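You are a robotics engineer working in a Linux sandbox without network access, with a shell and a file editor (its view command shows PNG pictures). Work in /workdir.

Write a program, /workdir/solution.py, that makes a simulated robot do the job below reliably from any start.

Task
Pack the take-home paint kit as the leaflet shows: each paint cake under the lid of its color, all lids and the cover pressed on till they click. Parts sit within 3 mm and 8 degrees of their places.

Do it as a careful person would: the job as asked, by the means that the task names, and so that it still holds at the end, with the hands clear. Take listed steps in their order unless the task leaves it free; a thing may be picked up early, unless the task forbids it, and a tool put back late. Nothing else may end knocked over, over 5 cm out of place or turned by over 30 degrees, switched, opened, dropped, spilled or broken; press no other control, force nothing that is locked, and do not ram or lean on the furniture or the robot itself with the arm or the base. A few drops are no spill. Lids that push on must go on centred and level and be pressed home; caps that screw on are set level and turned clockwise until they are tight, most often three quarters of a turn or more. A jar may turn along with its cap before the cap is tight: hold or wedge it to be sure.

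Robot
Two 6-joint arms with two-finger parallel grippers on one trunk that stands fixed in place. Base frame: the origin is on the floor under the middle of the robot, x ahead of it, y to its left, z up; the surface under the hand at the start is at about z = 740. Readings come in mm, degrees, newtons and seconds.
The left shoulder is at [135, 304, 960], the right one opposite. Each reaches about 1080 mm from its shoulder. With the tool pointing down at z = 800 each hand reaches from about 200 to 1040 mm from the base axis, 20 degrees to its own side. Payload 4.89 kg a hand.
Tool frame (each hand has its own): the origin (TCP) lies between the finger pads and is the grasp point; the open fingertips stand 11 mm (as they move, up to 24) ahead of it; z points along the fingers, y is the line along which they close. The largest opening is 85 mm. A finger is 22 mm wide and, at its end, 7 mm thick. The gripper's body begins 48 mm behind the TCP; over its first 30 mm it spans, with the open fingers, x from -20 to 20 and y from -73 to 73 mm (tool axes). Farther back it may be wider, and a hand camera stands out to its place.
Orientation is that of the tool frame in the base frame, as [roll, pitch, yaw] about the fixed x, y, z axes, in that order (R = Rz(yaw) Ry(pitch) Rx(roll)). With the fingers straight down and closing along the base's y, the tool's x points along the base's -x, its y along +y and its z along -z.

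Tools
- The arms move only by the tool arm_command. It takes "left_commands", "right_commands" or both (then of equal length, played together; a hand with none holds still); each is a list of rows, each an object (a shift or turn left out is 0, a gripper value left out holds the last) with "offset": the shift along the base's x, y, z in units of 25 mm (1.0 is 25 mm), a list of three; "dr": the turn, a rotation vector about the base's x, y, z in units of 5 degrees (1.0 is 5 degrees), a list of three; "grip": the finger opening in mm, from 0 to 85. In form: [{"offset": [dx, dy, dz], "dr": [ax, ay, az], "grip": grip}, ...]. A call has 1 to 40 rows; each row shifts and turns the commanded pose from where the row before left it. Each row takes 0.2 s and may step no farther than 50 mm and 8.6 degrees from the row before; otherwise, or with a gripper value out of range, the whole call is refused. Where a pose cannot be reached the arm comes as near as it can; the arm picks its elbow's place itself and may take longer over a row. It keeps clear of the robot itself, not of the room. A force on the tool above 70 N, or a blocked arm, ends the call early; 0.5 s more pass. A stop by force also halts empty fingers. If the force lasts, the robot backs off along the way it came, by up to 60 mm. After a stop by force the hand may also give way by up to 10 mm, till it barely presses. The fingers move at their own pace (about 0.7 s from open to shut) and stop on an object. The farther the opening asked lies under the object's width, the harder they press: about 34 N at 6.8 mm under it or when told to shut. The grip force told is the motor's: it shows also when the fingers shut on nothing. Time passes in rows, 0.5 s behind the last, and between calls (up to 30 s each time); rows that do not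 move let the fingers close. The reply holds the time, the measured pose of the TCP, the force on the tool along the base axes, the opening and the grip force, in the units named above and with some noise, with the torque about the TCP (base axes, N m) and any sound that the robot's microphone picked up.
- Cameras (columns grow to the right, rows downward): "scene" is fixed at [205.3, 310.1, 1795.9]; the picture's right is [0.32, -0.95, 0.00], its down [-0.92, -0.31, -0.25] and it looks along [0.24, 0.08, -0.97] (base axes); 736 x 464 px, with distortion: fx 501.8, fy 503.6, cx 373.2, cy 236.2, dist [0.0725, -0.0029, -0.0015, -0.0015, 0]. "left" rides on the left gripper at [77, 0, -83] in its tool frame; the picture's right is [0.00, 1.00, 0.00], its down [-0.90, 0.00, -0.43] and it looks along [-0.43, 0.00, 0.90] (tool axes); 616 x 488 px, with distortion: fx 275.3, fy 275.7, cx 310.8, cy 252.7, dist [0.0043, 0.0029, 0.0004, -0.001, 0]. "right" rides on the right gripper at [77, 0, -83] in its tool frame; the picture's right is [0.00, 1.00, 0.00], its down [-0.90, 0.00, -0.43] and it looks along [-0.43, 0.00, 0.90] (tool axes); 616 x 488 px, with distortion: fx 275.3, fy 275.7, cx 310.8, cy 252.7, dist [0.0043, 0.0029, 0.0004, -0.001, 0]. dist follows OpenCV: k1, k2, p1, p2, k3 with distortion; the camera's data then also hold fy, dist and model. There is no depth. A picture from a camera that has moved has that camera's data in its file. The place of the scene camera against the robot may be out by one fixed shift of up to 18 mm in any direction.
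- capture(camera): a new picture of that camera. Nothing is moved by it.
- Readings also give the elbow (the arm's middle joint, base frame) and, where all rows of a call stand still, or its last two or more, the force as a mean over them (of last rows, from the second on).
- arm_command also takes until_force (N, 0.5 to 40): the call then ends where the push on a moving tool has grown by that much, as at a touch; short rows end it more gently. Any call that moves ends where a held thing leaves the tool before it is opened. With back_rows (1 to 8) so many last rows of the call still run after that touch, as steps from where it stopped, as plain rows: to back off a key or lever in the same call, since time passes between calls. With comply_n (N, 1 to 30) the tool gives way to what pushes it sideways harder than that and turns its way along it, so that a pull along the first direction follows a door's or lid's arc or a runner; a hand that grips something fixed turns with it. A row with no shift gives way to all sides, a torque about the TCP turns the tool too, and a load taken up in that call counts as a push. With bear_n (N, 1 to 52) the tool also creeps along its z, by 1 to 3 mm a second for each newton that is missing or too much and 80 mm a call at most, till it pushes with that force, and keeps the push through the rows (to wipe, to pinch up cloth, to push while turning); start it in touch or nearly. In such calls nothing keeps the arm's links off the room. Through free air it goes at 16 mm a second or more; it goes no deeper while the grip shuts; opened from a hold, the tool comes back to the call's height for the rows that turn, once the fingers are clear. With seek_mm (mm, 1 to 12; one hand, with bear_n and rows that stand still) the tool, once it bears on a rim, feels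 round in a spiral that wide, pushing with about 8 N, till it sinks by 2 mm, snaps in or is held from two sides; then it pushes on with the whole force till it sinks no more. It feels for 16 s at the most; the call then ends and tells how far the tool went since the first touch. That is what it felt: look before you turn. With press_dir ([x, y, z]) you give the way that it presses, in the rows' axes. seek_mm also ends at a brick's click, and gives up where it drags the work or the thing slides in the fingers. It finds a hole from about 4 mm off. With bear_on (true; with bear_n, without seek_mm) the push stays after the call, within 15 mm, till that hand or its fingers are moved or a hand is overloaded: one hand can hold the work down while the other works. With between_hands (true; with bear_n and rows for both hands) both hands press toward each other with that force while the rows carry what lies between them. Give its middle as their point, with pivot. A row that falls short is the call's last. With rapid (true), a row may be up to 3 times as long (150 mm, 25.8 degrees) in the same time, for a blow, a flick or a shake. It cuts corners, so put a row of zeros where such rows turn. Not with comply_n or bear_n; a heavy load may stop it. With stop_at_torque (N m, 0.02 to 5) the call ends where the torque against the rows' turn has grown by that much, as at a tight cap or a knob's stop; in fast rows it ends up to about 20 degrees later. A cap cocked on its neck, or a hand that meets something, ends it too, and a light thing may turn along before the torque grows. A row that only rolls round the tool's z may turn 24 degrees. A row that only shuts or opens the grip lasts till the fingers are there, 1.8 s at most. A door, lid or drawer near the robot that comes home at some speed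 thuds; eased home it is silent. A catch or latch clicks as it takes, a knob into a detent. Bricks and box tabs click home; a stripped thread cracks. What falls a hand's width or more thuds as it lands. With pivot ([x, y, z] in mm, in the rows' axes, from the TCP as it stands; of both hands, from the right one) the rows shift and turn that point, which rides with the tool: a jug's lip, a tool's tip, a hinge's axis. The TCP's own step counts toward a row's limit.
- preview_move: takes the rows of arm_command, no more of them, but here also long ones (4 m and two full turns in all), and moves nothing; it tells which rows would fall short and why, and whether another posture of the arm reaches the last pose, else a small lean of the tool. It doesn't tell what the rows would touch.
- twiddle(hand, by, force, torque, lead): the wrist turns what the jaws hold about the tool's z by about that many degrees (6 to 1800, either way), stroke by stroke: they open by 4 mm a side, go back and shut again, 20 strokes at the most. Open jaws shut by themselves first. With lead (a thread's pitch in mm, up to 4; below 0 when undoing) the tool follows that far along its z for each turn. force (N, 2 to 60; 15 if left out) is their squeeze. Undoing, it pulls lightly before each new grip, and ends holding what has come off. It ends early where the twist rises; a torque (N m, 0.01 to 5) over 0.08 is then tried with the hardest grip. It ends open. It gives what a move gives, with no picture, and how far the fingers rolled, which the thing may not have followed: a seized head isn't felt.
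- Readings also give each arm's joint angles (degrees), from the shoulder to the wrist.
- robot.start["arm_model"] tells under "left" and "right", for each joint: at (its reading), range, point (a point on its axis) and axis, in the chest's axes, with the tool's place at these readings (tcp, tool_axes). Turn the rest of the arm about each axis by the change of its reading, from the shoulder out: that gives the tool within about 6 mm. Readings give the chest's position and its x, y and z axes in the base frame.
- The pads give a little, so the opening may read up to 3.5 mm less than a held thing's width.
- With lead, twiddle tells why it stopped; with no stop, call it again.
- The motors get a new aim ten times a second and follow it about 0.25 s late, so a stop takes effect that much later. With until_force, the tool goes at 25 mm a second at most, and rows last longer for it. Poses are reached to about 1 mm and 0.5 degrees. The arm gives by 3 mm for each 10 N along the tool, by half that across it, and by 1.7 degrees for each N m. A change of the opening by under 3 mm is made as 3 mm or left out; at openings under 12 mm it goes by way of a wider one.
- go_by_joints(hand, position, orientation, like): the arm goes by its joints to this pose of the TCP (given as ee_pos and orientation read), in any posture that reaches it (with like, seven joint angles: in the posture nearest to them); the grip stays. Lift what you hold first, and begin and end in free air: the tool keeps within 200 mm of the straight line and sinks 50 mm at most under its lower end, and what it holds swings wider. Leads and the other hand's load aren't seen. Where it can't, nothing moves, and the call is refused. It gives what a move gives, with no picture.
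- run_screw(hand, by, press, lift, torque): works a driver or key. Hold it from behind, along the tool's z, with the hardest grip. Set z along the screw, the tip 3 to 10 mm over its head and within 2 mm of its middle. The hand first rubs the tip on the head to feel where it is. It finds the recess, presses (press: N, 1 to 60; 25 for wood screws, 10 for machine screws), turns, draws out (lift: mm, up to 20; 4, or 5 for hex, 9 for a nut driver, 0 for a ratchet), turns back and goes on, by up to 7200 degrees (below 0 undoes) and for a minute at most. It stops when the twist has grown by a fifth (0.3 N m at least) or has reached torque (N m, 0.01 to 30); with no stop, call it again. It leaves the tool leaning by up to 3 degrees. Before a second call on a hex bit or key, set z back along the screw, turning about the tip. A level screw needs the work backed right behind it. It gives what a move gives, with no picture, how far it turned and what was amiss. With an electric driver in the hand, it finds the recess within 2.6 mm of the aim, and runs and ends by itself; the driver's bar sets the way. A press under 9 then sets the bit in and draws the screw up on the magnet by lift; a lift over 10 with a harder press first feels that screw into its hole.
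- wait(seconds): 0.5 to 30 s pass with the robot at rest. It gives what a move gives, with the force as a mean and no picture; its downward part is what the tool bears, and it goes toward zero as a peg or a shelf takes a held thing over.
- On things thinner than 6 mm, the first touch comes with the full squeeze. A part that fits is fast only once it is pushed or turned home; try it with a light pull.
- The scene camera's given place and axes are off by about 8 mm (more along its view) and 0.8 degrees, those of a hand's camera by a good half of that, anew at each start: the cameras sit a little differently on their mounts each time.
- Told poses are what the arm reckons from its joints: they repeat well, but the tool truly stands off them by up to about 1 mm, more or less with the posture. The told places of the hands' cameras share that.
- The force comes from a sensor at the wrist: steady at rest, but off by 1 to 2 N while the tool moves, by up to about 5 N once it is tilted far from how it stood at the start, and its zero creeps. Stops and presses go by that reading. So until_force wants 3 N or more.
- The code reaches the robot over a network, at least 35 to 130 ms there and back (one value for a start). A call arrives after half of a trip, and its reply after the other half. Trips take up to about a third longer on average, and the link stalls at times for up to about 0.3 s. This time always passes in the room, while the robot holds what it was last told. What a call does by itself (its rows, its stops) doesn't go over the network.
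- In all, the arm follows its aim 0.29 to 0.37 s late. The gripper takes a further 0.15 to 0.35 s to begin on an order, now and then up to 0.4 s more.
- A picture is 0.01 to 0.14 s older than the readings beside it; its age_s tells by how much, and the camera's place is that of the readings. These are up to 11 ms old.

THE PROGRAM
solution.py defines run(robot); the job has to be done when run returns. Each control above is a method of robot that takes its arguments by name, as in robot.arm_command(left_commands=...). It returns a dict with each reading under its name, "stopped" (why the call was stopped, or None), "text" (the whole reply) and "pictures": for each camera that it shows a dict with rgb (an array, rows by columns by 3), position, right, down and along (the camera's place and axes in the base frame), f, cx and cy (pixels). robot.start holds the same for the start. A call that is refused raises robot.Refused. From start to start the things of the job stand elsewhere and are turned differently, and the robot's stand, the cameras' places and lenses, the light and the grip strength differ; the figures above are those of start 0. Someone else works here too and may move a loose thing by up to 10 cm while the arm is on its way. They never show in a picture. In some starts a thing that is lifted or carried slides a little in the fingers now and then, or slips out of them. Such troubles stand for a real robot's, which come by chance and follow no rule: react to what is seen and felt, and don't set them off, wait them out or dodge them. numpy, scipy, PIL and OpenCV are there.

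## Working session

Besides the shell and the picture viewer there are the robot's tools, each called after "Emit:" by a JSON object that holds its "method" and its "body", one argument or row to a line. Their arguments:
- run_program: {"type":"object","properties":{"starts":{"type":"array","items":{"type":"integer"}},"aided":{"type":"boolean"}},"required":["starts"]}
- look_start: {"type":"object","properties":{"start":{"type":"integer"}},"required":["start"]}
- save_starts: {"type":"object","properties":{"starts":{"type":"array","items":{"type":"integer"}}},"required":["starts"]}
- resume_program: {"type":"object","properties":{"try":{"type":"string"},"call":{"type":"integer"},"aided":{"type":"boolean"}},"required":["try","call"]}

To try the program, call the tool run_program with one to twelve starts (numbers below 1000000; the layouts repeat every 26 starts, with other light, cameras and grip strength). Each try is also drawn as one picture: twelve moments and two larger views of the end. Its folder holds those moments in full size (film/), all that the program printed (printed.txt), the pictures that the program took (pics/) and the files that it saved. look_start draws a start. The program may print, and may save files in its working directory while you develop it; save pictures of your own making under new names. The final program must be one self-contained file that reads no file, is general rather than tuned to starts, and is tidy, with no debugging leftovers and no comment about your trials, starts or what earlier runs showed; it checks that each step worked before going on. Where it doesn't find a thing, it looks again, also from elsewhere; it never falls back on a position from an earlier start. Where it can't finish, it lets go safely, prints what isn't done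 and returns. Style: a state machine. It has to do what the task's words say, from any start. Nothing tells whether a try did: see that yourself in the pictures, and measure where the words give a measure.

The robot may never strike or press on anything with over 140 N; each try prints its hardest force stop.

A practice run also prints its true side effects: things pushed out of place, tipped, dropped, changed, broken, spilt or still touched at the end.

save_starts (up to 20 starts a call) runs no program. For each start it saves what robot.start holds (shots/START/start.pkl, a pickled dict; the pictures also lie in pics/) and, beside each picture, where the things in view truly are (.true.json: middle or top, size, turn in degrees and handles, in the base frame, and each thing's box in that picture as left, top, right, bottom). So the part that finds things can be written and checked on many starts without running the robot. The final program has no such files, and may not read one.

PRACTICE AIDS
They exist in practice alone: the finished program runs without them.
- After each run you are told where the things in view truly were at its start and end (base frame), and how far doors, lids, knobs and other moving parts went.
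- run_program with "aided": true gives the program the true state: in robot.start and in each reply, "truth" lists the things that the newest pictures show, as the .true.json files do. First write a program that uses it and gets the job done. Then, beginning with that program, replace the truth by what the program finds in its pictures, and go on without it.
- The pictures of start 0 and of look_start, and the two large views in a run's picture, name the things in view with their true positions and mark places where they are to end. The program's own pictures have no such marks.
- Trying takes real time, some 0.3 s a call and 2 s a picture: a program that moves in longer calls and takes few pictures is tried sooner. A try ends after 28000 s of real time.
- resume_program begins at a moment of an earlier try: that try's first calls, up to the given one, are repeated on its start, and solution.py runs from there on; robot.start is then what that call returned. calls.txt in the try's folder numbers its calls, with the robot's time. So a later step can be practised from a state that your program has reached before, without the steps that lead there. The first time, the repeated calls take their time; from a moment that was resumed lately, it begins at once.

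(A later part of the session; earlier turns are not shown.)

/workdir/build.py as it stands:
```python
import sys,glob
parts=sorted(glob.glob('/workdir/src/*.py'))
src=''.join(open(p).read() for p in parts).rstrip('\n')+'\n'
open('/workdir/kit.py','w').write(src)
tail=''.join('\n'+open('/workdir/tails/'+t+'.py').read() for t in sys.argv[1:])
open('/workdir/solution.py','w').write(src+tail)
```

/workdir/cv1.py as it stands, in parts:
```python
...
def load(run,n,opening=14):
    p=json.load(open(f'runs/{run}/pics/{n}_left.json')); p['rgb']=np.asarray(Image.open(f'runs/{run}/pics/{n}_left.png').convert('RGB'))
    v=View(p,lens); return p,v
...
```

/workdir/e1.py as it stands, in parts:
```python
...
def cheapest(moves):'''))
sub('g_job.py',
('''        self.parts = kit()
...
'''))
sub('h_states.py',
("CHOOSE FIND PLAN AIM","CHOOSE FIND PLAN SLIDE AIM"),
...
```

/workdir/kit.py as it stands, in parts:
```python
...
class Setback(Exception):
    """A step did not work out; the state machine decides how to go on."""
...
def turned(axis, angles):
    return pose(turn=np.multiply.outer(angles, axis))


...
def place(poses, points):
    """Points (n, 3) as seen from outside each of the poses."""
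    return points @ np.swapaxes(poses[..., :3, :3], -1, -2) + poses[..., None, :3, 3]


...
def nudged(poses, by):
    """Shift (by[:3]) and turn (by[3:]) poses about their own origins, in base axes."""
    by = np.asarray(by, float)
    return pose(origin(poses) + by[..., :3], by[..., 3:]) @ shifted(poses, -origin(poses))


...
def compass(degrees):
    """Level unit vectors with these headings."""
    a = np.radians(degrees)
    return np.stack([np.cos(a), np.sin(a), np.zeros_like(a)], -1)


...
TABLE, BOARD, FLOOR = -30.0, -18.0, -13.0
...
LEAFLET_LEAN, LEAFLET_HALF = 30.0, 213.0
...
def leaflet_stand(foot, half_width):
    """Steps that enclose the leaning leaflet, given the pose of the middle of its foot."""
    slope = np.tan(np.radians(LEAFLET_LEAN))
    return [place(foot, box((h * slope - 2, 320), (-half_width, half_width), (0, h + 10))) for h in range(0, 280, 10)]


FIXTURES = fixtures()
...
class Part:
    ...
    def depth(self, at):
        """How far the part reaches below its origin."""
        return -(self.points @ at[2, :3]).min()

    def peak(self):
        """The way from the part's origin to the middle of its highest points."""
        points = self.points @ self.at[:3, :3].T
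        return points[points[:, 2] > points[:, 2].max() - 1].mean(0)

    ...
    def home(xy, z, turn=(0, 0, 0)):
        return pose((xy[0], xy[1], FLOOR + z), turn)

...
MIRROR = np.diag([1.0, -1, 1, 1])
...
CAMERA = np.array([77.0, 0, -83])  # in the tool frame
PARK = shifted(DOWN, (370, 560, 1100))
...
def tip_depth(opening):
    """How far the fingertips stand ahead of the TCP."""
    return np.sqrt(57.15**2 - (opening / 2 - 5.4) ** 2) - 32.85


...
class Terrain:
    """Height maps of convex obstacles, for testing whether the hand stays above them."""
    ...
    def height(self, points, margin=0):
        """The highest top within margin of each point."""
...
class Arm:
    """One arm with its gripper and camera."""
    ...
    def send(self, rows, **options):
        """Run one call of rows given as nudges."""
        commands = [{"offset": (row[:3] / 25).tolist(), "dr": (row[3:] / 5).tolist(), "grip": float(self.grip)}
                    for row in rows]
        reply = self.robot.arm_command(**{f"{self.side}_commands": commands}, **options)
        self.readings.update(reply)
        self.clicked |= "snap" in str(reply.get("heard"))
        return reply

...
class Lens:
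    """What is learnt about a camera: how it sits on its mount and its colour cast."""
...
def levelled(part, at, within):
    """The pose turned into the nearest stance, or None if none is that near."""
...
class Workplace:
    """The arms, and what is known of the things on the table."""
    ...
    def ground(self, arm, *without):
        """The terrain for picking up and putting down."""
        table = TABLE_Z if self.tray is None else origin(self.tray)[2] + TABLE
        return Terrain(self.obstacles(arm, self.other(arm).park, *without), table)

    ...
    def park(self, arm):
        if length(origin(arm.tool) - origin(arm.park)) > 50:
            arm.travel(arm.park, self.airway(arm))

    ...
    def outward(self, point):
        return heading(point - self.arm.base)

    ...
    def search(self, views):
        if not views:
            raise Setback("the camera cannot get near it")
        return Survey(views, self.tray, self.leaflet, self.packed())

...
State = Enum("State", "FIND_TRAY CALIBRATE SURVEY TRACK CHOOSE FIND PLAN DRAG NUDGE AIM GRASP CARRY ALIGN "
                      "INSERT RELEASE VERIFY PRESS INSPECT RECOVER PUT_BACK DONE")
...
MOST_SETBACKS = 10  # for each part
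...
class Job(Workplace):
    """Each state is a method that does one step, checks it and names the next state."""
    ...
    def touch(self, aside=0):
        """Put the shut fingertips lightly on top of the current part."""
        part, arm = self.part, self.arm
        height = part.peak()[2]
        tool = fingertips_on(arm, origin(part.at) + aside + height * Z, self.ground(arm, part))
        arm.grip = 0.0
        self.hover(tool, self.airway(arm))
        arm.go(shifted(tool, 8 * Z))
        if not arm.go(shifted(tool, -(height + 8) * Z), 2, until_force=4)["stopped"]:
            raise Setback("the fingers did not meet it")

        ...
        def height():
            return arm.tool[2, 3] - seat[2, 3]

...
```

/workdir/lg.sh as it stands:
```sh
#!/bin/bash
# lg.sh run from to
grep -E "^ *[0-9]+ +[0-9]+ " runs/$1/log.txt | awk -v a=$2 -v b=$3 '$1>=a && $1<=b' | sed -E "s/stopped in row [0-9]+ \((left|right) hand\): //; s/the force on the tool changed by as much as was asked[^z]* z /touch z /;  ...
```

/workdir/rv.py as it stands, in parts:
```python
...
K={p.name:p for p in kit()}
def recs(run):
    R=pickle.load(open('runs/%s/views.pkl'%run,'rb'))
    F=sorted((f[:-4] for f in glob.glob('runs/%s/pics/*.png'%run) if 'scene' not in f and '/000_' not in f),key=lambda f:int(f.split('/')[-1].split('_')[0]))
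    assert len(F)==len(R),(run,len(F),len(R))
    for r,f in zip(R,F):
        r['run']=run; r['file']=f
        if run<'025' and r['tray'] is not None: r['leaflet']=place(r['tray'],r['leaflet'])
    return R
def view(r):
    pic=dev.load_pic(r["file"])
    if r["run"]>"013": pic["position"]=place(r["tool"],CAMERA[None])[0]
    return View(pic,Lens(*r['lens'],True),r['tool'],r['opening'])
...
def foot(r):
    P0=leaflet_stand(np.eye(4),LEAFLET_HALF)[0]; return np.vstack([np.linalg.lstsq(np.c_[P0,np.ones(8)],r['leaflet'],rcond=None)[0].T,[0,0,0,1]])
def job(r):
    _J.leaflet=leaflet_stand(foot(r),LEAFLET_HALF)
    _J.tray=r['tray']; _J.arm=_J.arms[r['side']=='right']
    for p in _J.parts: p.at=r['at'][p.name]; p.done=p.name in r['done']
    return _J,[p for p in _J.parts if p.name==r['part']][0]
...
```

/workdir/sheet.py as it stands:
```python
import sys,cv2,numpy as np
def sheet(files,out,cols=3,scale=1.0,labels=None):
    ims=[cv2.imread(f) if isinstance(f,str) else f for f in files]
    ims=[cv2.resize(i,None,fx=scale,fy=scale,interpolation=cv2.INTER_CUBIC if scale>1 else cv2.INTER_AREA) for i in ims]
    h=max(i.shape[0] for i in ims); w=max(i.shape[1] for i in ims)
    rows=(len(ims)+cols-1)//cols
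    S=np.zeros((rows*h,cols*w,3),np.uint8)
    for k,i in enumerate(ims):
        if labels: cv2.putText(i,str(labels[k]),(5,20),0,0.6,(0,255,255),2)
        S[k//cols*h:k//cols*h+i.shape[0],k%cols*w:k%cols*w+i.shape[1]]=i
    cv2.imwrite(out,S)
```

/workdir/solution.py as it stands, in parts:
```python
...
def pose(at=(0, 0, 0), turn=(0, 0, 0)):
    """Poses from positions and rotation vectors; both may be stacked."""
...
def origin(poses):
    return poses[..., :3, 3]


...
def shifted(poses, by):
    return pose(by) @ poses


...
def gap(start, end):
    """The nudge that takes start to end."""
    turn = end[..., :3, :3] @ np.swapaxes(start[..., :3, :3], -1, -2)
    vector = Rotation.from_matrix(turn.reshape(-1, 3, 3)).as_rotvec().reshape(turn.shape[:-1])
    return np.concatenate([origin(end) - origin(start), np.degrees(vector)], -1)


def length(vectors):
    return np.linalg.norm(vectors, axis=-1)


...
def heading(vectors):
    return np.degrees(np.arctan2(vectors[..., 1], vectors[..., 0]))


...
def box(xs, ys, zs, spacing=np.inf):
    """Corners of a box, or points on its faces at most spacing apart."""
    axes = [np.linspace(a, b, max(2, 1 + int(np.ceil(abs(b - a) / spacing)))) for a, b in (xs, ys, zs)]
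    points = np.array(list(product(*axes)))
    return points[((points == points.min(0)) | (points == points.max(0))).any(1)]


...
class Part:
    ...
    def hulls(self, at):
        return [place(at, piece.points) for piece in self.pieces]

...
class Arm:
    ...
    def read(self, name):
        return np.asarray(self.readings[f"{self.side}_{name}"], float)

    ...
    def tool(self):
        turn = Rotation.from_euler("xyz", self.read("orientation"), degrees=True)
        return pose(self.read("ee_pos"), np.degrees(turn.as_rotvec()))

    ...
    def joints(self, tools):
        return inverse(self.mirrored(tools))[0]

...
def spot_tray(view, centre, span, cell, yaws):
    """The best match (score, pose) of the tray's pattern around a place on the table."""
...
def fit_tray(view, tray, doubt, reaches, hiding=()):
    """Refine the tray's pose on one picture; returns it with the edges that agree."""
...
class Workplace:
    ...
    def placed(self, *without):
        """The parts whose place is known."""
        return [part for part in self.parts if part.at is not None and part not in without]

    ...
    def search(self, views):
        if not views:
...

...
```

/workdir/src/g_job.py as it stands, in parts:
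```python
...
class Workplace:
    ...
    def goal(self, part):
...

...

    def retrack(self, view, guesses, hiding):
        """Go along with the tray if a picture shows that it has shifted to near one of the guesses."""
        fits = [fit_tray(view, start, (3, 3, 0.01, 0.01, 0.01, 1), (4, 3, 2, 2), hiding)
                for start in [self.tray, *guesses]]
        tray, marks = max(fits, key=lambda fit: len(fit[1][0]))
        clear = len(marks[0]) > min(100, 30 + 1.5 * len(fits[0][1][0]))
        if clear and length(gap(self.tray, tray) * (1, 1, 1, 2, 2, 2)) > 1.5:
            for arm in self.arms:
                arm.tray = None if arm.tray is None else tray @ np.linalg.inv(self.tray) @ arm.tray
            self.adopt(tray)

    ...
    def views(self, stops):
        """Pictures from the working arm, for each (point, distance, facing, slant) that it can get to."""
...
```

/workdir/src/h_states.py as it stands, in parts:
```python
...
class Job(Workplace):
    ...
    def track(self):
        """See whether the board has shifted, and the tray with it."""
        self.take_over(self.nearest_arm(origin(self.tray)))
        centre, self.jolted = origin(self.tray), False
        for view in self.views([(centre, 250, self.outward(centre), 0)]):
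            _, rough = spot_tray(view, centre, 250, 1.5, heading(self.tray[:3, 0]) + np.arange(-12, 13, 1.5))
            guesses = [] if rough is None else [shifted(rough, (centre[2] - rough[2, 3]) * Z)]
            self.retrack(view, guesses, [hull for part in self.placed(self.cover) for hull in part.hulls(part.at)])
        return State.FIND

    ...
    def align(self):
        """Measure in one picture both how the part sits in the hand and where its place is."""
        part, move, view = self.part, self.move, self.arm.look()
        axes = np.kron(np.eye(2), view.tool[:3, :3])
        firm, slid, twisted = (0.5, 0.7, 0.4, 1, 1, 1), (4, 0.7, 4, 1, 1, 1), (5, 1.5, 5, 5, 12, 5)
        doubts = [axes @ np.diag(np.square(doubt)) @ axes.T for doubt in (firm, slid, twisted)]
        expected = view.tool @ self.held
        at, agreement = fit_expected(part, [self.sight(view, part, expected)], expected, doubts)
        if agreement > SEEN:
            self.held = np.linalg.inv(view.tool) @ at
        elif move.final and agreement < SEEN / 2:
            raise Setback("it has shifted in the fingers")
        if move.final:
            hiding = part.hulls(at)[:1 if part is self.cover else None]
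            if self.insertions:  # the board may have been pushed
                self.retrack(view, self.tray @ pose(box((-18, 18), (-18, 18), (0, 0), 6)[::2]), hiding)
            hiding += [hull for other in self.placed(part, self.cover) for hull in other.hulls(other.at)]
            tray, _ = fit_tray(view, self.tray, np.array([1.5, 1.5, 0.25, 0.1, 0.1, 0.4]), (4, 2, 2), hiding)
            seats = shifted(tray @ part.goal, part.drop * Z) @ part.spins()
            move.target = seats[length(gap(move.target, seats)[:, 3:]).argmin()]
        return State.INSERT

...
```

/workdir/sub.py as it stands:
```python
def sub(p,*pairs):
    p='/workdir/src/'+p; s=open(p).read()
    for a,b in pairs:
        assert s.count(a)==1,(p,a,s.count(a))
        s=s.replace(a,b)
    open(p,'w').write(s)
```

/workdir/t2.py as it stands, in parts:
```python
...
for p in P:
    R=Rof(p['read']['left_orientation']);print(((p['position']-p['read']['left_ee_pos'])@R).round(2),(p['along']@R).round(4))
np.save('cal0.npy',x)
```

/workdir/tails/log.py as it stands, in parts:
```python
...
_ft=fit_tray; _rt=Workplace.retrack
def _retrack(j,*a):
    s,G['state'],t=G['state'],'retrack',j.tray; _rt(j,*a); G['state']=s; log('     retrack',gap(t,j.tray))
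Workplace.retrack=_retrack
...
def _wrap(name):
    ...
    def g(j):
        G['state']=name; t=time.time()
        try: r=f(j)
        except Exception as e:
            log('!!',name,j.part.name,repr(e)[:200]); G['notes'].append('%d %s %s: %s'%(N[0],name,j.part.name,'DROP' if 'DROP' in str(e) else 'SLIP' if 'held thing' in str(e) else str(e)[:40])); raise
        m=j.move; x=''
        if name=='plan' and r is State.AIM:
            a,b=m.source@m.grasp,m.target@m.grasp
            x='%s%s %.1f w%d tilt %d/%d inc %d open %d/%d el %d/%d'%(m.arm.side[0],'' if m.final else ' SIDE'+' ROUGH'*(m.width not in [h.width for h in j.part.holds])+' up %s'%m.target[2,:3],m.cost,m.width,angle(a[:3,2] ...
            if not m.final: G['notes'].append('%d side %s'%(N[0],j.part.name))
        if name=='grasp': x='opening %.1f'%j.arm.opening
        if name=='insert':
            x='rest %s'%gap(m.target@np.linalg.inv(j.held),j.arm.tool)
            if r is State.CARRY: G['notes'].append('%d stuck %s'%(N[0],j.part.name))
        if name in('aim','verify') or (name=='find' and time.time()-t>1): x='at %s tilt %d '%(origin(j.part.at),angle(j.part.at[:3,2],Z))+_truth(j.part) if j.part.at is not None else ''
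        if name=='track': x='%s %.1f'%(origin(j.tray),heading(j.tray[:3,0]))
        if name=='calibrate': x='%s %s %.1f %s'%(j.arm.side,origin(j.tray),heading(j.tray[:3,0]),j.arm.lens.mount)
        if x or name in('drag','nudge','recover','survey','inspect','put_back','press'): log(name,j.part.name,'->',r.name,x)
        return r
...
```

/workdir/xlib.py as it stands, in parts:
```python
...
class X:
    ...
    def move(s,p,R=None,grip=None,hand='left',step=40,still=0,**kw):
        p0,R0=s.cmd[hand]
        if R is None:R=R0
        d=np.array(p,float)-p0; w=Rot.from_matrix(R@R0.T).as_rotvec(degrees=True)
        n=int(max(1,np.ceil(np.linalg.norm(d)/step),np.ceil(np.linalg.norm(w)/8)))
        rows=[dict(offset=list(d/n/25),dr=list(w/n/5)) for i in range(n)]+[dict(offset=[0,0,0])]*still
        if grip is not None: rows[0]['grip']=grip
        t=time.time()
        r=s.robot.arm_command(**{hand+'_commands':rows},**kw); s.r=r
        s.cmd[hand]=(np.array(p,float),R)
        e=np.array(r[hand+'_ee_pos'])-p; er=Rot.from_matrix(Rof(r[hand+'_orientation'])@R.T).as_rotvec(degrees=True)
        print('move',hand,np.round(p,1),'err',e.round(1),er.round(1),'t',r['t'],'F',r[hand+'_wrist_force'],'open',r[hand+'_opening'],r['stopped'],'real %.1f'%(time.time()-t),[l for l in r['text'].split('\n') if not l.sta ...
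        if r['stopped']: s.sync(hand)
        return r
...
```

```bash
cd /workdir && python build.py && cp solution_plain_031.py solution.py && cat > rt2.py <<'E'
from rv import *
G=pose(box((-18, 18), (-18, 18), (0, 0), 6)[::2])
for run,lo,hi in (('033_start115',430,530),('033_start108',470,510),('033_start123',480,520)):
  for r in recs(run):
    if lo<r['n']<hi and r['state'] in('track','align'):
        J,p=job(r); v=view(r); t0=J.tray
        for hid in ((),[h for o in J.placed(J.cover) for h in o.hulls(o.at)]):
            F=[fit_tray(v,s,(3,3,.01,.01,.01,1),(4,3,2,2),hid) for s in [t0,*(t0@G)]]
            t,m=max(F,key=lambda f:len(f[1][0]))
            print(run[9:],r['n'],r['state'],'def',len(F[0][1][0]),'best',len(m[0]),origin(t)[:2],end=' | ')
        c=origin(t0); s,rough=spot_tray(v,c,250,1.5,heading(t0[:3,0])+np.arange(-12,13,1.5)); print('spot %.2f'%s,origin(rough)[:2],'now',c[:2])
E
python rt2.py; python - <<'E'
import glob,re,collections,numpy as np
Q=collections.defaultdict(list)
for f in glob.glob('/workdir/runs/0[23]*/log.txt'):
    if f.split('/')[3][:3] in('033',) or f.split('/')[3][:3]<'024': continue
    L=open(f).read().splitlines()
    for i,l in enumerate(L):
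        m=re.search(r'insert (.*) -> RELEASE rest \[(.*)\]',l)
        if m and any('verify' in x for x in L[i+1:i+8]) and not any(' plan ' in x or 'locate' in x for x in L[i+1:i+3]): Q[m[1].split()[-1]].append(float(m[2].split()[2]))
np.set_printoptions(precision=1,suppress=True)
for k,v in Q.items(): v=np.sort(v); print(k,len(v),v[:3],v[-7:])
E
./lg.sh 033_start108 474 510 | cut -c1-130
```

```text
115 434 align def 31 best 160 [776.9  64.7] | 115 434 align def 16 best 97 [776.9  64.7] | spot 0.29 [714.3 128.5] now [771.1  68.5]
115 450 track def 80 best 218 [778.   65.2] | 115 450 track def 50 best 122 [778.1  65.2] | spot 0.38 [745.6  98.2] now [771.1  68.5]
115 463 align def 72 best 203 [778.4  65.3] | 115 463 align def 33 best 140 [778.4  65.3] | spot 0.55 [777.5  66.4] now [771.1  68.5]
115 480 track def 107 best 218 [778.2  65.4] | 115 480 track def 47 best 124 [778.3  65.4] | spot 0.39 [744.5  99.3] now [771.1  68.5]
115 493 align def 66 best 181 [778.2  65.3] | 115 493 align def 29 best 104 [778.4  65.5] | spot 0.55 [777.5  66.4] now [771.1  68.5]
115 510 track def 80 best 228 [777.2  64. ] | 115 510 track def 49 best 121 [777.3  64. ] | spot 0.38 [743.5  98.2] now [771.1  68.5]
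115 523 align def 65 best 205 [777.2  63.8] | 115 523 align def 33 best 130 [777.3  63.7] | spot 0.57 [776.4  65.4] now [771.1  68.5]
108 485 track def 11 best 196 [854.9  95.6] | 108 485 track def 3 best 113 [854.9  95.7] | spot 0.50 [854.1  96.3] now [864.6  88.8]
108 498 align def 180 best 180 [855.4  95.2] | 108 498 align def 112 best 112 [855.4  95.2] | spot 0.55 [854.9  95.7] now [854.9  95.7]
123 494 track def 22 best 197 [848.4 134.5] | 123 494 track def 3 best 120 [848.4 134.5] | spot 0.49 [847.1 135.3] now [857.7 133.2]
123 507 align def 162 best 162 [848.6 134.5] | 123 507 align def 79 best 79 [847.5 135.6] | spot 0.55 [847.3 135.5] now [848.4 134.5]
cake 225 [-3.7 -3.6 -3.4] [0.8 0.8 0.8 0.9 1.  3.2 3.5]
lid 222 [-1.4 -0.9 -0.7] [1.7 1.7 1.8 2.3 2.5 2.7 2.8]
house 36 [-4.9 -4.  -3.9] [-0.2  0.   0.6  1.   3.   3.4  4.1]
stamp 34 [-1.1 -0.5 -0.4] [0.5 0.6 0.7 0.7 1.4 1.5 1.8]
dauber 33 [-4.5 -2.8 -2.4] [0.1 0.1 0.2 0.2 0.3 0.3 0.4]
stick 33 [-0.8 -0.7 -0.6] [0.4 0.4 0.4 0.5 0.5 0.5 1.2]
brush 33 [-0.7 -0.5 -0.5] [0.5 0.5 0.5 0.7 0.7 0.7 0.9]
cover 34 [-0.8 -0.1 -0. ] [2.  2.1 2.1 2.3 2.3 2.7 4.4]
 476 944 fit cover 0.56 0.83* 0.84 [-1.7 3.2 7. 0.5 1.8 -1.1]
 482 956 fit cover 0.57 0.85* 0.85 [-2.8 6.3 6.4 0. 1.8 0.]
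 482 956 !! verify cover Setback('it does not sit right')
 483 957 recover cover -> FIND 
 485 959 retrack [-9.7 7. 0. 0. 0. 0.1]
 485 959 track cover -> FIND [854.9 95.7 769.4] 0.1
 491 970 locate cover 0.80 [861.6 95. 820.9] tilt 3
 491 970 find cover -> PLAN at [861.6 95. 820.9] tilt 3 
 491 970 plan cover -> AIM l 3.3 w70 tilt 3/7 inc 0 open 15/9 el 47/55
 493 972 aim 0.84 [-0.5 -0.3 -0.1 0.1 -0.4 -0.]
 493 972 aim cover -> GRASP at [861.2 94.7 820.8] tilt 3 
 496 978 grasp cover -> CARRY opening 69.9
 498 980 fit cover 0.83* 0.84 0.84 [-0.2 -0.2 0.1 -0.2 -0.3 0.3]
 498 980 tray 121 [0.7 -0.4 0.4 0.1 0.2 -0.]
 501 984 {uf: 5} touch z 827.4 F [-0.6, 0.3, -0.6] 
 501 986 insert cover -> RELEASE rest [0.8 -0.6 3.7 -0.1 -0.4 0.3]
 504 989 fit cover 0.78* 0.82 0.84 [0.6 -0.1 0.8 0. -0.7 -0.3]
 504 989 verify cover -> PRESS at [855.7 95.2 814.8] tilt 0 
 507 992 {uf: 4} touch z 850.5 F [-0.6, 0.2, 0.5] 
 508 993 {'bear_n': 35} None snap z 849.2 F [-7.4, 2.4, 27.4] 
 509 996 press cover -> CHOOSE 
```

```bash
cd /workdir && python - <<'E'
from sub import sub
sub('g_job.py',('''    def retrack(self, view, guesses, hiding):
        """Go along with the tray if a picture shows that it has shifted to near one of the guesses."""
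        fits = [fit_tray(view, start, (3, 3, 0.01, 0.01, 0.01, 1), (4, 3, 2, 2), hiding)
                for start in [self.tray, *guesses]]
''','''    def retrack(self, view, least, hiding=(), guesses=()):
        """Go along with the tray if a picture clearly shows that it has shifted by more than least."""
        around = self.tray @ pose(box((-18, 18), (-18, 18), (0, 0), 6)[::2])
        fits = [fit_tray(view, start, (3, 3, 0.01, 0.01, 0.01, 1), (4, 3, 2, 2), hiding)
                for start in [self.tray, *around, *guesses]]
'''),('(1, 1, 1, 2, 2, 2)) > 1.5:','(1, 1, 1, 2, 2, 2)) > least:'))
sub('h_states.py',('''            if self.insertions:  # the board may have been pushed
                self.retrack(view, self.tray @ pose(box((-18, 18), (-18, 18), (0, 0), 6)[::2]), hiding)
''','''            self.retrack(view, 3, hiding)
'''),('''            self.retrack(view, guesses, [hull for part in self.placed(self.cover) for hull in part.hulls(part.at)])
''','''            self.retrack(view, 1.5, guesses=guesses)
'''))
E
python build.py; cp solution_plain_031.py solution.py
cat > rt.py <<'E'
from rv import *
import sys,time
from multiprocessing import Pool
def one(run):
    out=[]
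    try: R=recs(run)
    except AssertionError: return out
    for r in R:
        if r['state'] not in('align','track'): continue
        J,p=job(r); v=view(r); t0=J.tray.copy()
        for a in J.arms: a.tray=None
        if r['state']=='align':
            at=v.tool@r['held']
            if length((origin(at)-origin(J.goal(p)))[:2])>45: continue
            J.retrack(v,3,p.hulls(at)[:1 if p is J.cover else None])
        else:
            c=origin(t0); _,rough=spot_tray(v,c,250,1.5,heading(t0[:3,0])+np.arange(-12,13,1.5))
            J.retrack(v,1.5,guesses=[] if rough is None else [shifted(rough,(c[2]-rough[2,3])*Z)])
        nxt=[x for x in R if x['n']>r['n'] and x['side']==r['side']]
        out.append((run,r['n'],r['state'],r['side'],p.name,gap(t0,J.tray)[[0,1,5]],gap(t0,nxt[0]['tray'])[[0,1,5]] if nxt else None))
    return out
if __name__=='__main__':
    runs=sorted(f.split('/')[1] for f in glob.glob('runs/*/views.pkl') if '027'<=f[5:8]<='032')
    with Pool(2) as P: out=sum(P.map(one,runs,1),[])
    print(len(out),sum(o[2]=='track' for o in out))
    for o in out:
        if abs(o[5]).max()>1e-6 or (o[6] is not None and abs(o[6]).max()>1): print(*o)
E
time OMP_NUM_THREADS=1 OPENBLAS_NUM_THREADS=1 python rt.py | head -50
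```

```text
705 260
027_start59 427 track right dauber [-0.5 -1.5  0. ] [-0.4 -1.5  0. ]
027_start59 523 track left cover [-0.8  1.4  0. ] [0. 0. 0.]
030_start102 370 track left house [ 1.  -1.1 -0. ] [ 1.  -1.1 -0.1]
030_start102 562 track left cover [-1.8  0.7  0.1] [-1.8  0.7  0.1]
030_start80 231 track right purple lid [0. 0. 0.] [-1.5 -0.4 -0. ]
030_start80 300 track left yellow lid [-1.5 -0.4  0. ] [-1.5 -0.4 -0. ]
030_start88 256 track right green lid [-1.5  0.2 -0.3] [0. 0. 0.]
real	6m34.543s
user	12m44.860s
sys	0m1.680s
```

```bash
cd /workdir && sed -i "s/^def _retrack(j,\*a):/def _retrack(j,*a,**k):/; s/_rt(j,\*a); G\['state'\]=s; log('     retrack',gap(t,j.tray))/_rt(j,*a,**k); G['state']=s; (t is j.tray) or log('     retrack',gap(t,j.tray))/" tails/log.py && grep -n -A2 "_retrack(j" tails/log.py && python build.py log fool
```

```text
28:def _retrack(j,*a,**k):
29-    s,G['state'],t=G['state'],'retrack',j.tray; _rt(j,*a,**k); G['state']=s; (t is j.tray) or log('     retrack',gap(t,j.tray))
30-Workplace.retrack=_retrack
```

Emit:
{"method": "run_program", "body": {
  "starts": [115,107,118,127],
  "aided": true
}}

```text
start 115: the program ran to its end; ended at 705 s after 384 calls; force stops 0; side effects: none; picture: runs/034_start115/film.png
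truly, at the start (base frame, mm): paint cake middle [607.0, 197.0, 756.0], turned -133.0 degrees; paint cake middle [416.0, -124.0, 766.0], turned 113.0 degrees; paint cake middle [668.0, -233.0, 766.0], turned 70.0 degrees; paint cake middle [473.0, -248.0, 759.0], turned -124.0 degrees; paint cake middle [668.0, -73.0, 766.0], turned -135.0 degrees; paint cake middle [613.0, -5.0, 766.0], turned 42.0 degrees; paint dauber middle [597.0, -110.0, 771.0], turned -107.0 degrees; flower stamp middle [822.0, -49.0, 768.0], turned 19.0 degrees; wooden house middle [810.0, 287.0, 772.0], turned -135.0 degrees; kit brush middle [689.0, 152.0, 765.0], turned -135.0 degrees; paste stick middle [943.0, 422.0, 762.0], turned -150.0 degrees; paint lid middle [576.0, 97.0, 757.0], turned 88.0 degrees; paint lid middle [584.0, -250.0, 757.0], turned 107.0 degrees; paint lid middle [458.0, -177.0, 757.0], turned -27.0 degrees; paint lid middle [408.0, -51.0, 754.0], turned -58.0 degrees; paint lid middle [499.0, -134.0, 757.0], turned -63.0 degrees
truly, at the end (base frame, mm): paint cake middle [872.0, 92.0, 771.0], turned 57.0 degrees; paint cake middle [837.0, 56.0, 771.0], turned 160.0 degrees; paint cake middle [803.0, 22.0, 771.0], turned 92.0 degrees; paint cake middle [836.0, 126.0, 771.0], turned 11.0 degrees; paint cake middle [802.0, 91.0, 771.0], turned -100.0 degrees; paint cake middle [768.0, 57.0, 771.0], turned 54.0 degrees; paint dauber middle [768.0, -13.0, 776.0], turned -64.0 degrees; flower stamp middle [733.0, 23.0, 773.0], turned 45.0 degrees; wooden house middle [724.0, -21.0, 777.0], turned 135.0 degrees; kit brush middle [772.0, 129.0, 765.0], turned -135.0 degrees; paste stick middle [695.0, 51.0, 767.0], turned -135.0 degrees; paint lid middle [872.0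, 92.0, 783.0], turned 106.0 degrees; paint lid middle [837.0, 56.0, 783.0], turned 144.0 degrees; paint lid middle [803.0, 22.0, 783.0], turned 15.0 degrees; paint lid middle [837.0, 126.0, 784.0], turned 5.0 degrees; paint lid middle [802.0, 91.0, 783.0], turned -56.0 degrees
The paint kit is packed.
t 705 real 1746 seek blue lid; seek green lid; seek house; seek dauber

start 107: the program ran to its end; ended at 743 s after 410 calls; force stops 0; side effects: none; picture: runs/034_start107/film.png
truly, at the start (base frame, mm): paint cake middle [547.0, -280.0, 756.0], turned 134.0 degrees; paint cake middle [503.0, -145.0, 766.0], turned 46.0 degrees; paint cake middle [627.0, -54.0, 766.0], turned -51.0 degrees; paint cake middle [722.0, -304.0, 756.0], turned 50.0 degrees; paint cake middle [518.0, 2.0, 759.0], turned -167.0 degrees; paint cake middle [709.0, -70.0, 766.0], turned -108.0 degrees; paint dauber middle [690.0, 84.0, 771.0], turned 173.0 degrees; flower stamp middle [711.0, -162.0, 768.0], turned 91.0 degrees; wooden house middle [880.0, 287.0, 772.0], turned -135.0 degrees; kit brush middle [732.0, 188.0, 759.0], turned 71.0 degrees; paste stick middle [878.0, 446.0, 750.0], turned -145.0 degrees; paint lid middle [532.0, -207.0, 757.0], turned 44.0 degrees; paint lid middle [663.0, -227.0, 757.0], turned 39.0 degrees; paint lid middle [657.0, -8.0, 757.0], turned -139.0 degrees; paint lid middle [767.0, -217.0, 754.0], turned -84.0 degrees; paint lid middle [591.0, -119.0, 757.0], turned -135.0 degrees
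truly, at the end (base frame, mm): paint cake middle [943.0, 92.0, 771.0], turned -72.0 degrees; paint cake middle [908.0, 58.0, 771.0], turned 88.0 degrees; paint cake middle [874.0, 23.0, 771.0], turned -44.0 degrees; paint cake middle [908.0, 128.0, 771.0], turned 129.0 degrees; paint cake middle [873.0, 93.0, 771.0], turned 54.0 degrees; paint cake middle [839.0, 59.0, 771.0], turned -130.0 degrees; paint dauber middle [839.0, -12.0, 776.0], turned 144.0 degrees; flower stamp middle [804.0, 23.0, 773.0], turned 135.0 degrees; wooden house middle [795.0, -20.0, 777.0], turned 135.0 degrees; kit brush middle [843.0, 130.0, 765.0], turned -135.0 degrees; paste stick middle [765.0, 52.0, 768.0], turned -135.0 degrees; paint lid middle [943.0, 92.0, 783.0], turned 89.0 degrees; paint lid middle [908.0, 58.0, 783.0], turned 35.0 degrees; paint lid middle [874.0, 23.0, 783.0], turned -162.0 degrees; paint lid middle [908.0, 128.0, 783.0], turned -15.0 degrees; paint lid middle [873.0, 93.0, 783.0], turned -138.0 degrees
The paint kit is packed.
t 743 real 1786 seek green lid; seek dauber; 376 carry cover: SLIP

start 118: the program ran to its end; ended at 778 s after 429 calls; force stops 0; side effects: none; picture: runs/034_start118/film.png
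truly, at the start (base frame, mm): paint cake middle [507.0, -78.0, 759.0], turned 152.0 degrees; paint cake middle [771.0, -243.0, 766.0], turned -130.0 degrees; paint cake middle [725.0, -49.0, 766.0], turned -64.0 degrees; paint cake middle [709.0, -218.0, 766.0], turned 35.0 degrees; paint cake middle [717.0, 105.0, 766.0], turned -151.0 degrees; paint cake middle [617.0, -94.0, 766.0], turned 136.0 degrees; paint dauber middle [731.0, -290.0, 771.0], turned -109.0 degrees; flower stamp middle [614.0, -259.0, 768.0], turned 120.0 degrees; wooden house middle [916.0, 251.0, 772.0], turned -135.0 degrees; kit brush middle [808.0, 164.0, 759.0], turned 16.0 degrees; paste stick middle [1027.0, 358.0, 762.0], turned -84.0 degrees; paint lid middle [494.0, -186.0, 753.0], turned -3.0 degrees; paint lid middle [675.0, 12.0, 757.0], turned 61.0 degrees; paint lid middle [555.0, -38.0, 752.0], turned 19.0 degrees; paint lid middle [693.0, -344.0, 757.0], turned 104.0 degrees; paint lid middle [783.0, -123.0, 757.0], turned -49.0 degrees
truly, at the end (base frame, mm): paint cake middle [978.0, 55.0, 771.0], turned 30.0 degrees; paint cake middle [944.0, 21.0, 771.0], turned -80.0 degrees; paint cake middle [909.0, -14.0, 771.0], turned -59.0 degrees; paint cake middle [908.0, 56.0, 771.0], turned -134.0 degrees; paint cake middle [874.0, 23.0, 771.0], turned 148.0 degrees; paint dauber middle [874.0, -48.0, 776.0], turned -53.0 degrees; flower stamp middle [839.0, -12.0, 773.0], turned -135.0 degrees; wooden house middle [830.0, -55.0, 777.0], turned 135.0 degrees; kit brush middle [880.0, 95.0, 764.0], turned -136.0 degrees; paste stick middle [801.0, 17.0, 767.0], turned -136.0 degrees; paint lid middle [978.0, 55.0, 783.0], turned 135.0 degrees; paint lid middle [944.0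, 21.0, 783.0], turned 81.0 degrees; paint lid middle [909.0, -14.0, 783.0], turned 165.0 degrees; paint lid middle [944.0, 91.0, 783.0], turned 135.0 degrees; paint lid middle [908.0, 56.0, 783.0], turned -22.0 degrees; paint lid middle [874.0, 23.0, 783.0], turned -98.0 degrees
The paint kit is packed.
t 778 real 1837 seek red cake; 98 stuck red cake; seek red cake; 113 verify red cake: it does not sit right; seek red lid; seek house; 354 side brush; seek cover

start 127: the program ran to its end; ended at 381 s after 203 calls; force stops 0; side effects: none; picture: runs/034_start127/film.png
truly, at the start (base frame, mm): paint cake middle [528.0, -41.0, 766.0], turned -32.0 degrees; paint cake middle [764.0, 312.0, 766.0], turned -68.0 degrees; paint cake middle [521.0, 118.0, 766.0], turned 42.0 degrees; paint cake middle [384.0, -122.0, 756.0], turned 135.0 degrees; paint cake middle [490.0, -2.0, 766.0], turned 176.0 degrees; paint cake middle [564.0, 163.0, 766.0], turned 71.0 degrees; paint dauber middle [454.0, -161.0, 764.0], turned -140.0 degrees; flower stamp middle [677.0, 11.0, 768.0], turned 38.0 degrees; wooden house middle [810.0, 357.0, 772.0], turned -135.0 degrees; kit brush middle [623.0, 206.0, 759.0], turned -44.0 degrees; paste stick middle [956.0, 194.0, 762.0], turned 34.0 degrees; paint lid middle [534.0, -138.0, 757.0], turned 68.0 degrees; paint lid middle [361.0, -26.0, 753.0], turned -81.0 degrees; paint lid middle [602.0, 67.0, 757.0], turned -19.0 degrees; paint lid middle [441.0, -48.0, 757.0], turned 147.0 degrees; paint lid middle [574.0, -83.0, 757.0], turned -69.0 degrees
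truly, at the end (base frame, mm): paint cake middle [872.0, 161.0, 771.0], turned -1.0 degrees; paint cake middle [837.0, 126.0, 771.0], turned -65.0 degrees; paint cake middle [802.0, 92.0, 771.0], turned 44.0 degrees; paint cake middle [346.0, -182.0, 756.0], turned -3.0 degrees; paint cake middle [801.0, 163.0, 771.0], turned -149.0 degrees; paint cake middle [767.0, 128.0, 771.0], turned 66.0 degrees; paint dauber middle [454.0, -161.0, 764.0], turned -140.0 degrees; flower stamp middle [677.0, 11.0, 768.0], turned 38.0 degrees; wooden house middle [810.0, 357.0, 772.0], turned -135.0 degrees; kit brush middle [623.0, 206.0, 759.0], turned -44.0 degrees; paste stick middle [956.0, 194.0, 762.0], turned 34.0 degrees; paint lid middle [534.0, -138.0, 757.0], turned 68.0 degrees; paint lid middle [361.0, -26.0, 753.0], turned -81.0 degrees; paint lid middle [602.0, 67.0, 757.0], turned -19.0 degrees; paint lid middle [441.0, -48.0, 757.0], turned 147.0 degrees; paint lid middle [574.0, -83.0, 757.0], turned -69.0 degrees
Stopped at the green cake: there is no free way for the arm. Not done: green cake, purple lid, blue lid, green lid, yellow lid, orange lid, red lid, house, stamp, dauber, stick, brush, cover.
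t 381 real 806 124 side green cake; 126 aim green cake: it is not where it was; 139 find green cake: there is no free way for the arm; 146 find green cake: there is no free way for the arm; 153 find green cake: there is no free way for the arm; 160 find green cake: there is no free way for the arm; 167 find green cake: there is no free way for the arm; 174 find green cake: there is no free way for the arm; 181 find green cake: there is no free way for the arm; 188 find green cake: there is no free way for the arm; 195 find green cake: there is no free way for the arm; 202 find green cake: there is no free way for the arm
```

```bash
cd /workdir && cp solution_plain_031.py solution.py; ./lg.sh 034_start127 117 156 | cut -c1-150; cat > nf.py <<'E'
from rv import *
R=recs('034_start127')
for r in R:
    if 120<r['n']<150: 
        J,p=job(r); a=J.arm; print(r['n'],r['state'],r['side'],origin(r['tool']),'joints',a.joints(r['tool']),None if p.at is None else origin(p.at))
E
python nf.py
```

```text
 118 220 fit blue cake 0.67* 0.76 0.76 [-1.2 0.4 -0.9 -0.1 -0.4 0.1]
 118 220 verify blue cake -> CHOOSE at [801.7 162. 770.2] tilt 0 TRUE d=[0.7 -1. -0.8] tilt 0
 124 231 locate green cake 0.66 [383.8 -121.7 754.9] tilt 90
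 124 231 ends green cake [0.9, -0.4] 
 124 231 find green cake -> PLAN at [383.8 -121.7 754.9] tilt 90 TRUE d=[-0.2 0.3 -1.1] tilt 90
 124 231 plan green cake -> AIM l SIDE up [0. 0. 1.] 20.5 w32 tilt 22/67 inc 0 open 17/9 el 94/38
 126 235 aim 0.00 [0. 0. 0. 0. 0. 0.]
 126 235 !! aim green cake Setback('it is not where it was')
 127 236 recover green cake -> FIND 
 129 239 track green cake -> FIND [778.1 133.6 768.9] -44.9
 135 251 locate green cake 0.69 [346.2 -181.8 754.9] tilt 90
 139 260 !! find green cake Setback('there is no free way for the arm')
 140 261 recover green cake -> FIND 
 142 265 track green cake -> FIND [778.1 133.6 768.9] -44.9
 146 273 !! find green cake Setback('there is no free way for the arm')
 147 274 recover green cake -> FIND 
 149 278 track green cake -> FIND [778.1 133.6 768.9] -44.9
 153 286 !! find green cake Setback('there is no free way for the arm')
 154 287 recover green cake -> FIND 
 156 291 track green cake -> FIND [778.1 133.6 768.9] -44.9
122 find left [ 385.3 -124.8  840.4] joints [ 47.4  27.9 116.2 169.2  91.2   3.5] [ 385.  -123.4  754.8]
124 find left [ 385.8 -122.9  840.2] joints [ 56.   35.   92.6 121.9 114.6 103.6] [ 385.  -123.4  754.8]
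126 aim left [ 372.7 -132.   831.3] joints [ 56.5  35.4  92.8 122.9 111.9 103.3] [ 383.8 -121.7  754.9]
129 track left [793.3 127.5 928.4] joints [ 11.9  44.6  59.  103.2  89.8  -9.9] [ 383.8 -121.7  754.9]
131 find left [ 382.8 -123.4  840.3] joints [ 37.4  29.5 103.2 129.8  65.  -97.6] [ 383.8 -121.7  754.9]
133 find left [ 384.8 -121.5  840.6] joints [ 47.2  27.6 116.9 169.6  91.    3. ] [ 383.8 -121.7  754.9]
135 find left [ 384.2 -121.2  839.6] joints [ 56.   34.7  93.1 122.2 114.3 102.7] [ 383.8 -121.7  754.9]
137 find left [ 346.8 -182.8  840.3] joints [ 46.3  30.3 109.4 157.7  71.9 -43.9] [ 346.2 -181.8  754.9]
139 find left [ 346.2 -181.8  840.1] joints [ 58.8  32.7 105.4 157.6 106.1  38.6] [ 346.2 -181.8  754.9]
142 track left [793.8 127.6 928.5] joints [ 11.9  44.6  59.  103.3  89.9  -9.8] [ 346.2 -181.8  754.9]
144 find left [ 346.5 -183.3  840. ] joints [ 46.5  30.3 109.4 157.8  72.3 -43.7] [ 346.2 -181.8  754.9]
146 find left [ 347.6 -182.1  840.2] joints [ 58.6  32.7 105.4 157.6 105.7  38.2] [ 346.2 -181.8  754.9]
149 track left [793.1 127.3 928.1] joints [ 12.1  44.4  59.3 103.7  90.2  -9.4] [ 346.2 -181.8  754.9]
```

View /workdir/runs/034_start127/film.png

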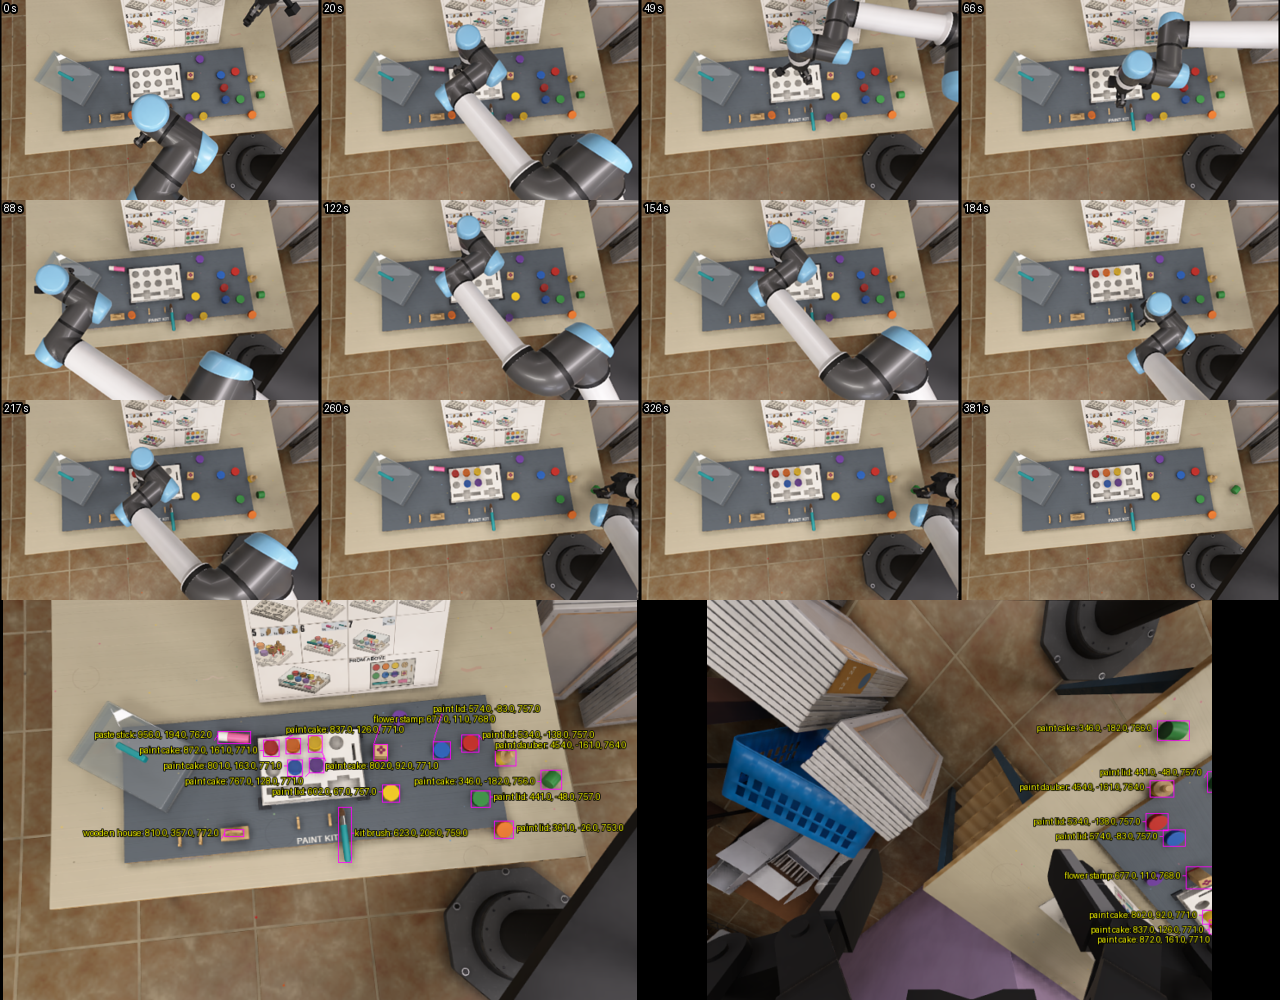

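```bash
cd /workdir && cat > dry.py <<'E'
# kinematic dry run: exact robot, perfect perception; looks for dead ends in planning
import sys,time,pickle,glob,collections
import kit as M
from rv import *
from multiprocessing import Pool
W={}
class Bot:
    Refused=KeyError
    def __init__(s,tools):
        s.tools=dict(tools); s.open={k:85. for k in tools}; s.t=0; s.start=s.read()
    def read(s,**k):
        r=dict(stopped=None,t=s.t,pictures={})
        for side,T in s.tools.items():
            r[side+'_ee_pos']=origin(T).copy(); r[side+'_orientation']=Rotation.from_matrix(T[:3,:3]).as_euler('xyz',degrees=True); r[side+'_opening']=s.open[side]
        return dict(r,**k)
    def arm_command(s,**k):
        side='left' if 'left_commands' in k else 'right'; j=W['job']; p=j.part; st=W['state']; stopped=None; heard=None
        for row in k[side+'_commands']:
            new=nudged(s.tools[side],np.r_[np.array(row['offset'])*25,np.array(row['dr'])*5]); s.t+=.2
            assert length(np.array(row['offset']))<=2 and length(np.array(row['dr']))<=1.72,'step'
            if 'until_force' in k:
                if st in('press','nudge') and origin(new@pose(tip_depth(0)*Z))[2]<p.at[2,3]+p.peak()[2]: stopped='touch'; break
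                if st=='insert' and (new@j.held)[2,3]<j.move.target[2,3]-.01: s.tools[side]=shifted(new,(j.move.target[2,3]-(new@j.held)[2,3])*Z); stopped='touch'; break
            s.tools[side]=new
        g=row['grip']; w=j.move.width if st!='drag' and j.move else p.holds[0].width
        s.open[side]=max(g,w) if (st in('grasp','drag') or j.held is not None) and s.open[side]>=w-.1 else g
        if st=='press' and 'bear_n' in k: heard='snap'
        return s.read(stopped=stopped,heard=heard)
class V:
    def __init__(s,arm): s.tool=arm.tool; s.camera=arm.tool@pose(CAMERA)
    def project(s,p): return np.zeros((len(p),2))+5
class S:
    sights=[]
    def refine(s,part,at): return at,.9
    def locate(s,parts,others): return [(p.at,.9) for p in parts]
Arm.look=lambda arm:V(arm)
def search(j,views):
    if not views: raise Setback('the camera cannot get near it')
    W['few']=min(W.get('few',9),len(views)); return S()
Workplace.search=search
Workplace.sight=lambda j,v,p,at:(v,np.zeros((9,9),np.float32))
Workplace.retrack=lambda *a,**k:None
M.fit_part=lambda part,s,start,*a:(start,.9); M.fit_expected=lambda part,s,start,*a:(start,.9)
M.fit_tray=lambda v,t,*a:(t,None); M.spot_tray=lambda *a:(0,None); M.right_way_round=lambda p,s,at:at
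def layouts():
    L={}
    for f in sorted(glob.glob('runs/*/views.pkl'),reverse=True):
        run=f.split('/')[1]; k=int(run.split('start')[1])%26
        if k in L or run<'019': continue
        R=pickle.load(open(f,'rb')); r=next((r for r in R if r['state'] in('aim','find') and not r['done'] and all(a is not None for a in r['at'].values())),None)
        if r is None: continue
        if run<'025': r['leaflet']=place(r['tray'],r['leaflet'])
        L[k]=dict(at=r['at'],tray=r['tray'],foot=foot(r))
    return L
def trial(args):
    k,name,seed=args; l=LAY[k]; rng=np.random.default_rng([k,seed,list(K).index(name)])
    bot=Bot({'left':PARK.copy(),'right':MIRROR@PARK@MIRROR}); j=W['job']=Job(bot); W['few']=9
    j.tray=l['tray']; j.leaflet=leaflet_stand(l['foot'],LEAFLET_HALF)
    j.parts=list(K.values()); j.cover=j.parts[-1]
    for a in j.arms:
        if length((origin(j.tray)-a.base)[:2])<1000: a.lens=Lens(calibrated=True); a.tray=j.tray
    j.arm=j.home=min(j.arms,key=lambda a:length(origin(j.tray)-a.base)); j.home.lens=Lens(calibrated=True)
    done=True
    for p in j.parts:
        done&=p.name!=name; p.done=done; p.at=j.goal(p) if done else l['at'][p.name]; p.sure=not done; p.setbacks=p.nudges=0; p.snapped=False; p.stand=None
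    p=j.part=K[name]; j.inspected=True; g=j.ground(j.home,p); fix=Terrain([place(j.tray,q) for q in FIXTURES],origin(j.tray)[2]+TABLE)
    old=p.at; base=levelled(p,old,45); base=old if base is None else base
    if 'house' in name and seed%2: base=base@turned(X,90)
    for _ in range(200):
        at=nudged(base,np.r_[100*np.sqrt(rng.uniform(.2,1))*compass(rng.uniform(0,360)),0,0,rng.uniform(-180,180) if name!='cover' else rng.uniform(-30,30)])
        P=place(at,p.shell); h=fix.height(P); loc=place(np.linalg.inv(j.tray),P if name!='cover' else origin(at)[None])
        if name!='cover' and np.ptp(h)>1: continue
        if loc[:,0].min()<-250 or abs(loc[:,1]).max()>550 or loc[:,0].max()>200: continue
        at[2,3]=h.max()+p.depth(at)
        if g.height(P,3).max()<h.max()+1 and h.max()<origin(j.tray)[2]-15: break
    else: return args,'skip',None,[]
    p.at,p.sure=at,False; W['state']='x'; notes=[]
    if seed%3:
        try: j.views([(origin(j.tray),250,j.outward(origin(j.tray)),0)])
        except Setback: pass
    state=State.FIND
    for step in range(300):
        W['state']=state.name.lower()
        if state is State.CALIBRATE: j.arm.lens=Lens(calibrated=True); state=State.FIND; notes.append('cal'); continue
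        if state is State.SURVEY: return args,'lost',origin(at),notes
        try:
            new=getattr(j,W['state'])()
            if state in(State.NUDGE,State.DRAG): notes.append(W['state'])
            if state is State.RELEASE and not j.move.final: notes.append('side')
            state=new
        except Setback as e:
            notes.append('%s %s: %s'%(W['state'],j.arm.side[0],e)); j.part.setbacks+=1
            if j.part.setbacks>MOST_SETBACKS: return args,'FAIL',origin(at),notes
            state=State.RECOVER
        if p.done:
            try: j.park(j.arm)
            except Setback as e: notes.append('park: %s'%e)
            return args,'ok',origin(at),notes+['few%d'%W['few']]*(W['few']<2)
    return args,'LOOP',origin(at),notes
LAY=layouts()
def show(o):
    C=collections.Counter(o[3]); print(*o[0],o[1],o[2].round(),'; '.join('%s x%d'%c for c in C.items())[:150])
if __name__=='__main__':
    s0,s1=int(sys.argv[1]),int(sys.argv[2]); print(len(LAY),'layouts')
    jobs=[(k,n,s) for s in range(s0,s1) for k in LAY for n in K]
    with Pool(2) as P: out=P.map(trial,jobs,4)
    pickle.dump(out,open('dry_%d.pkl'%s0,'wb')); print(collections.Counter(o[1] for o in out))
    print(collections.Counter(n for o in out for n in set(o[3])))
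    for o in [o for o in out if o[1] not in('ok','skip')][:30]: show(o)
E
time OMP_NUM_THREADS=1 python - <<'E'
from dry import *
print(sorted(LAY))
for a in [(23,'green cake',0),(23,'green cake',1),(23,'red lid',1),(11,'cover',1),(11,'brush',1),(11,'house',1)]:
    t=time.time(); o=trial(a); print(o,round(time.time()-t,1))
E
```

```text
[0, 1, 2, 3, 4, 5, 6, 7, 8, 9, 10, 11, 12, 13, 14, 15, 16, 17, 18, 19, 20, 21, 22, 23, 24, 25]
((23, 'green cake', 0), 'ok', array([ 409.3, -198. ,  754.8]), ['side']) 5.6
((23, 'green cake', 1), 'ok', array([315.3, -97.2, 754.8]), []) 0.5
((23, 'red lid', 1), 'ok', array([517.5, -56.1, 755.7]), []) 0.5
((11, 'cover', 1), 'ok', array([1066.3,  281.5,  809.1]), []) 0.9
((11, 'brush', 1), 'ok', array([640.4, 202.9, 747.5]), ['side']) 1.3
((11, 'house', 1), 'ok', array([890.7, 244.8, 755.1]), ['side', 'side']) 2.0
real	0m11.624s
user	0m10.681s
sys	0m0.733s
```

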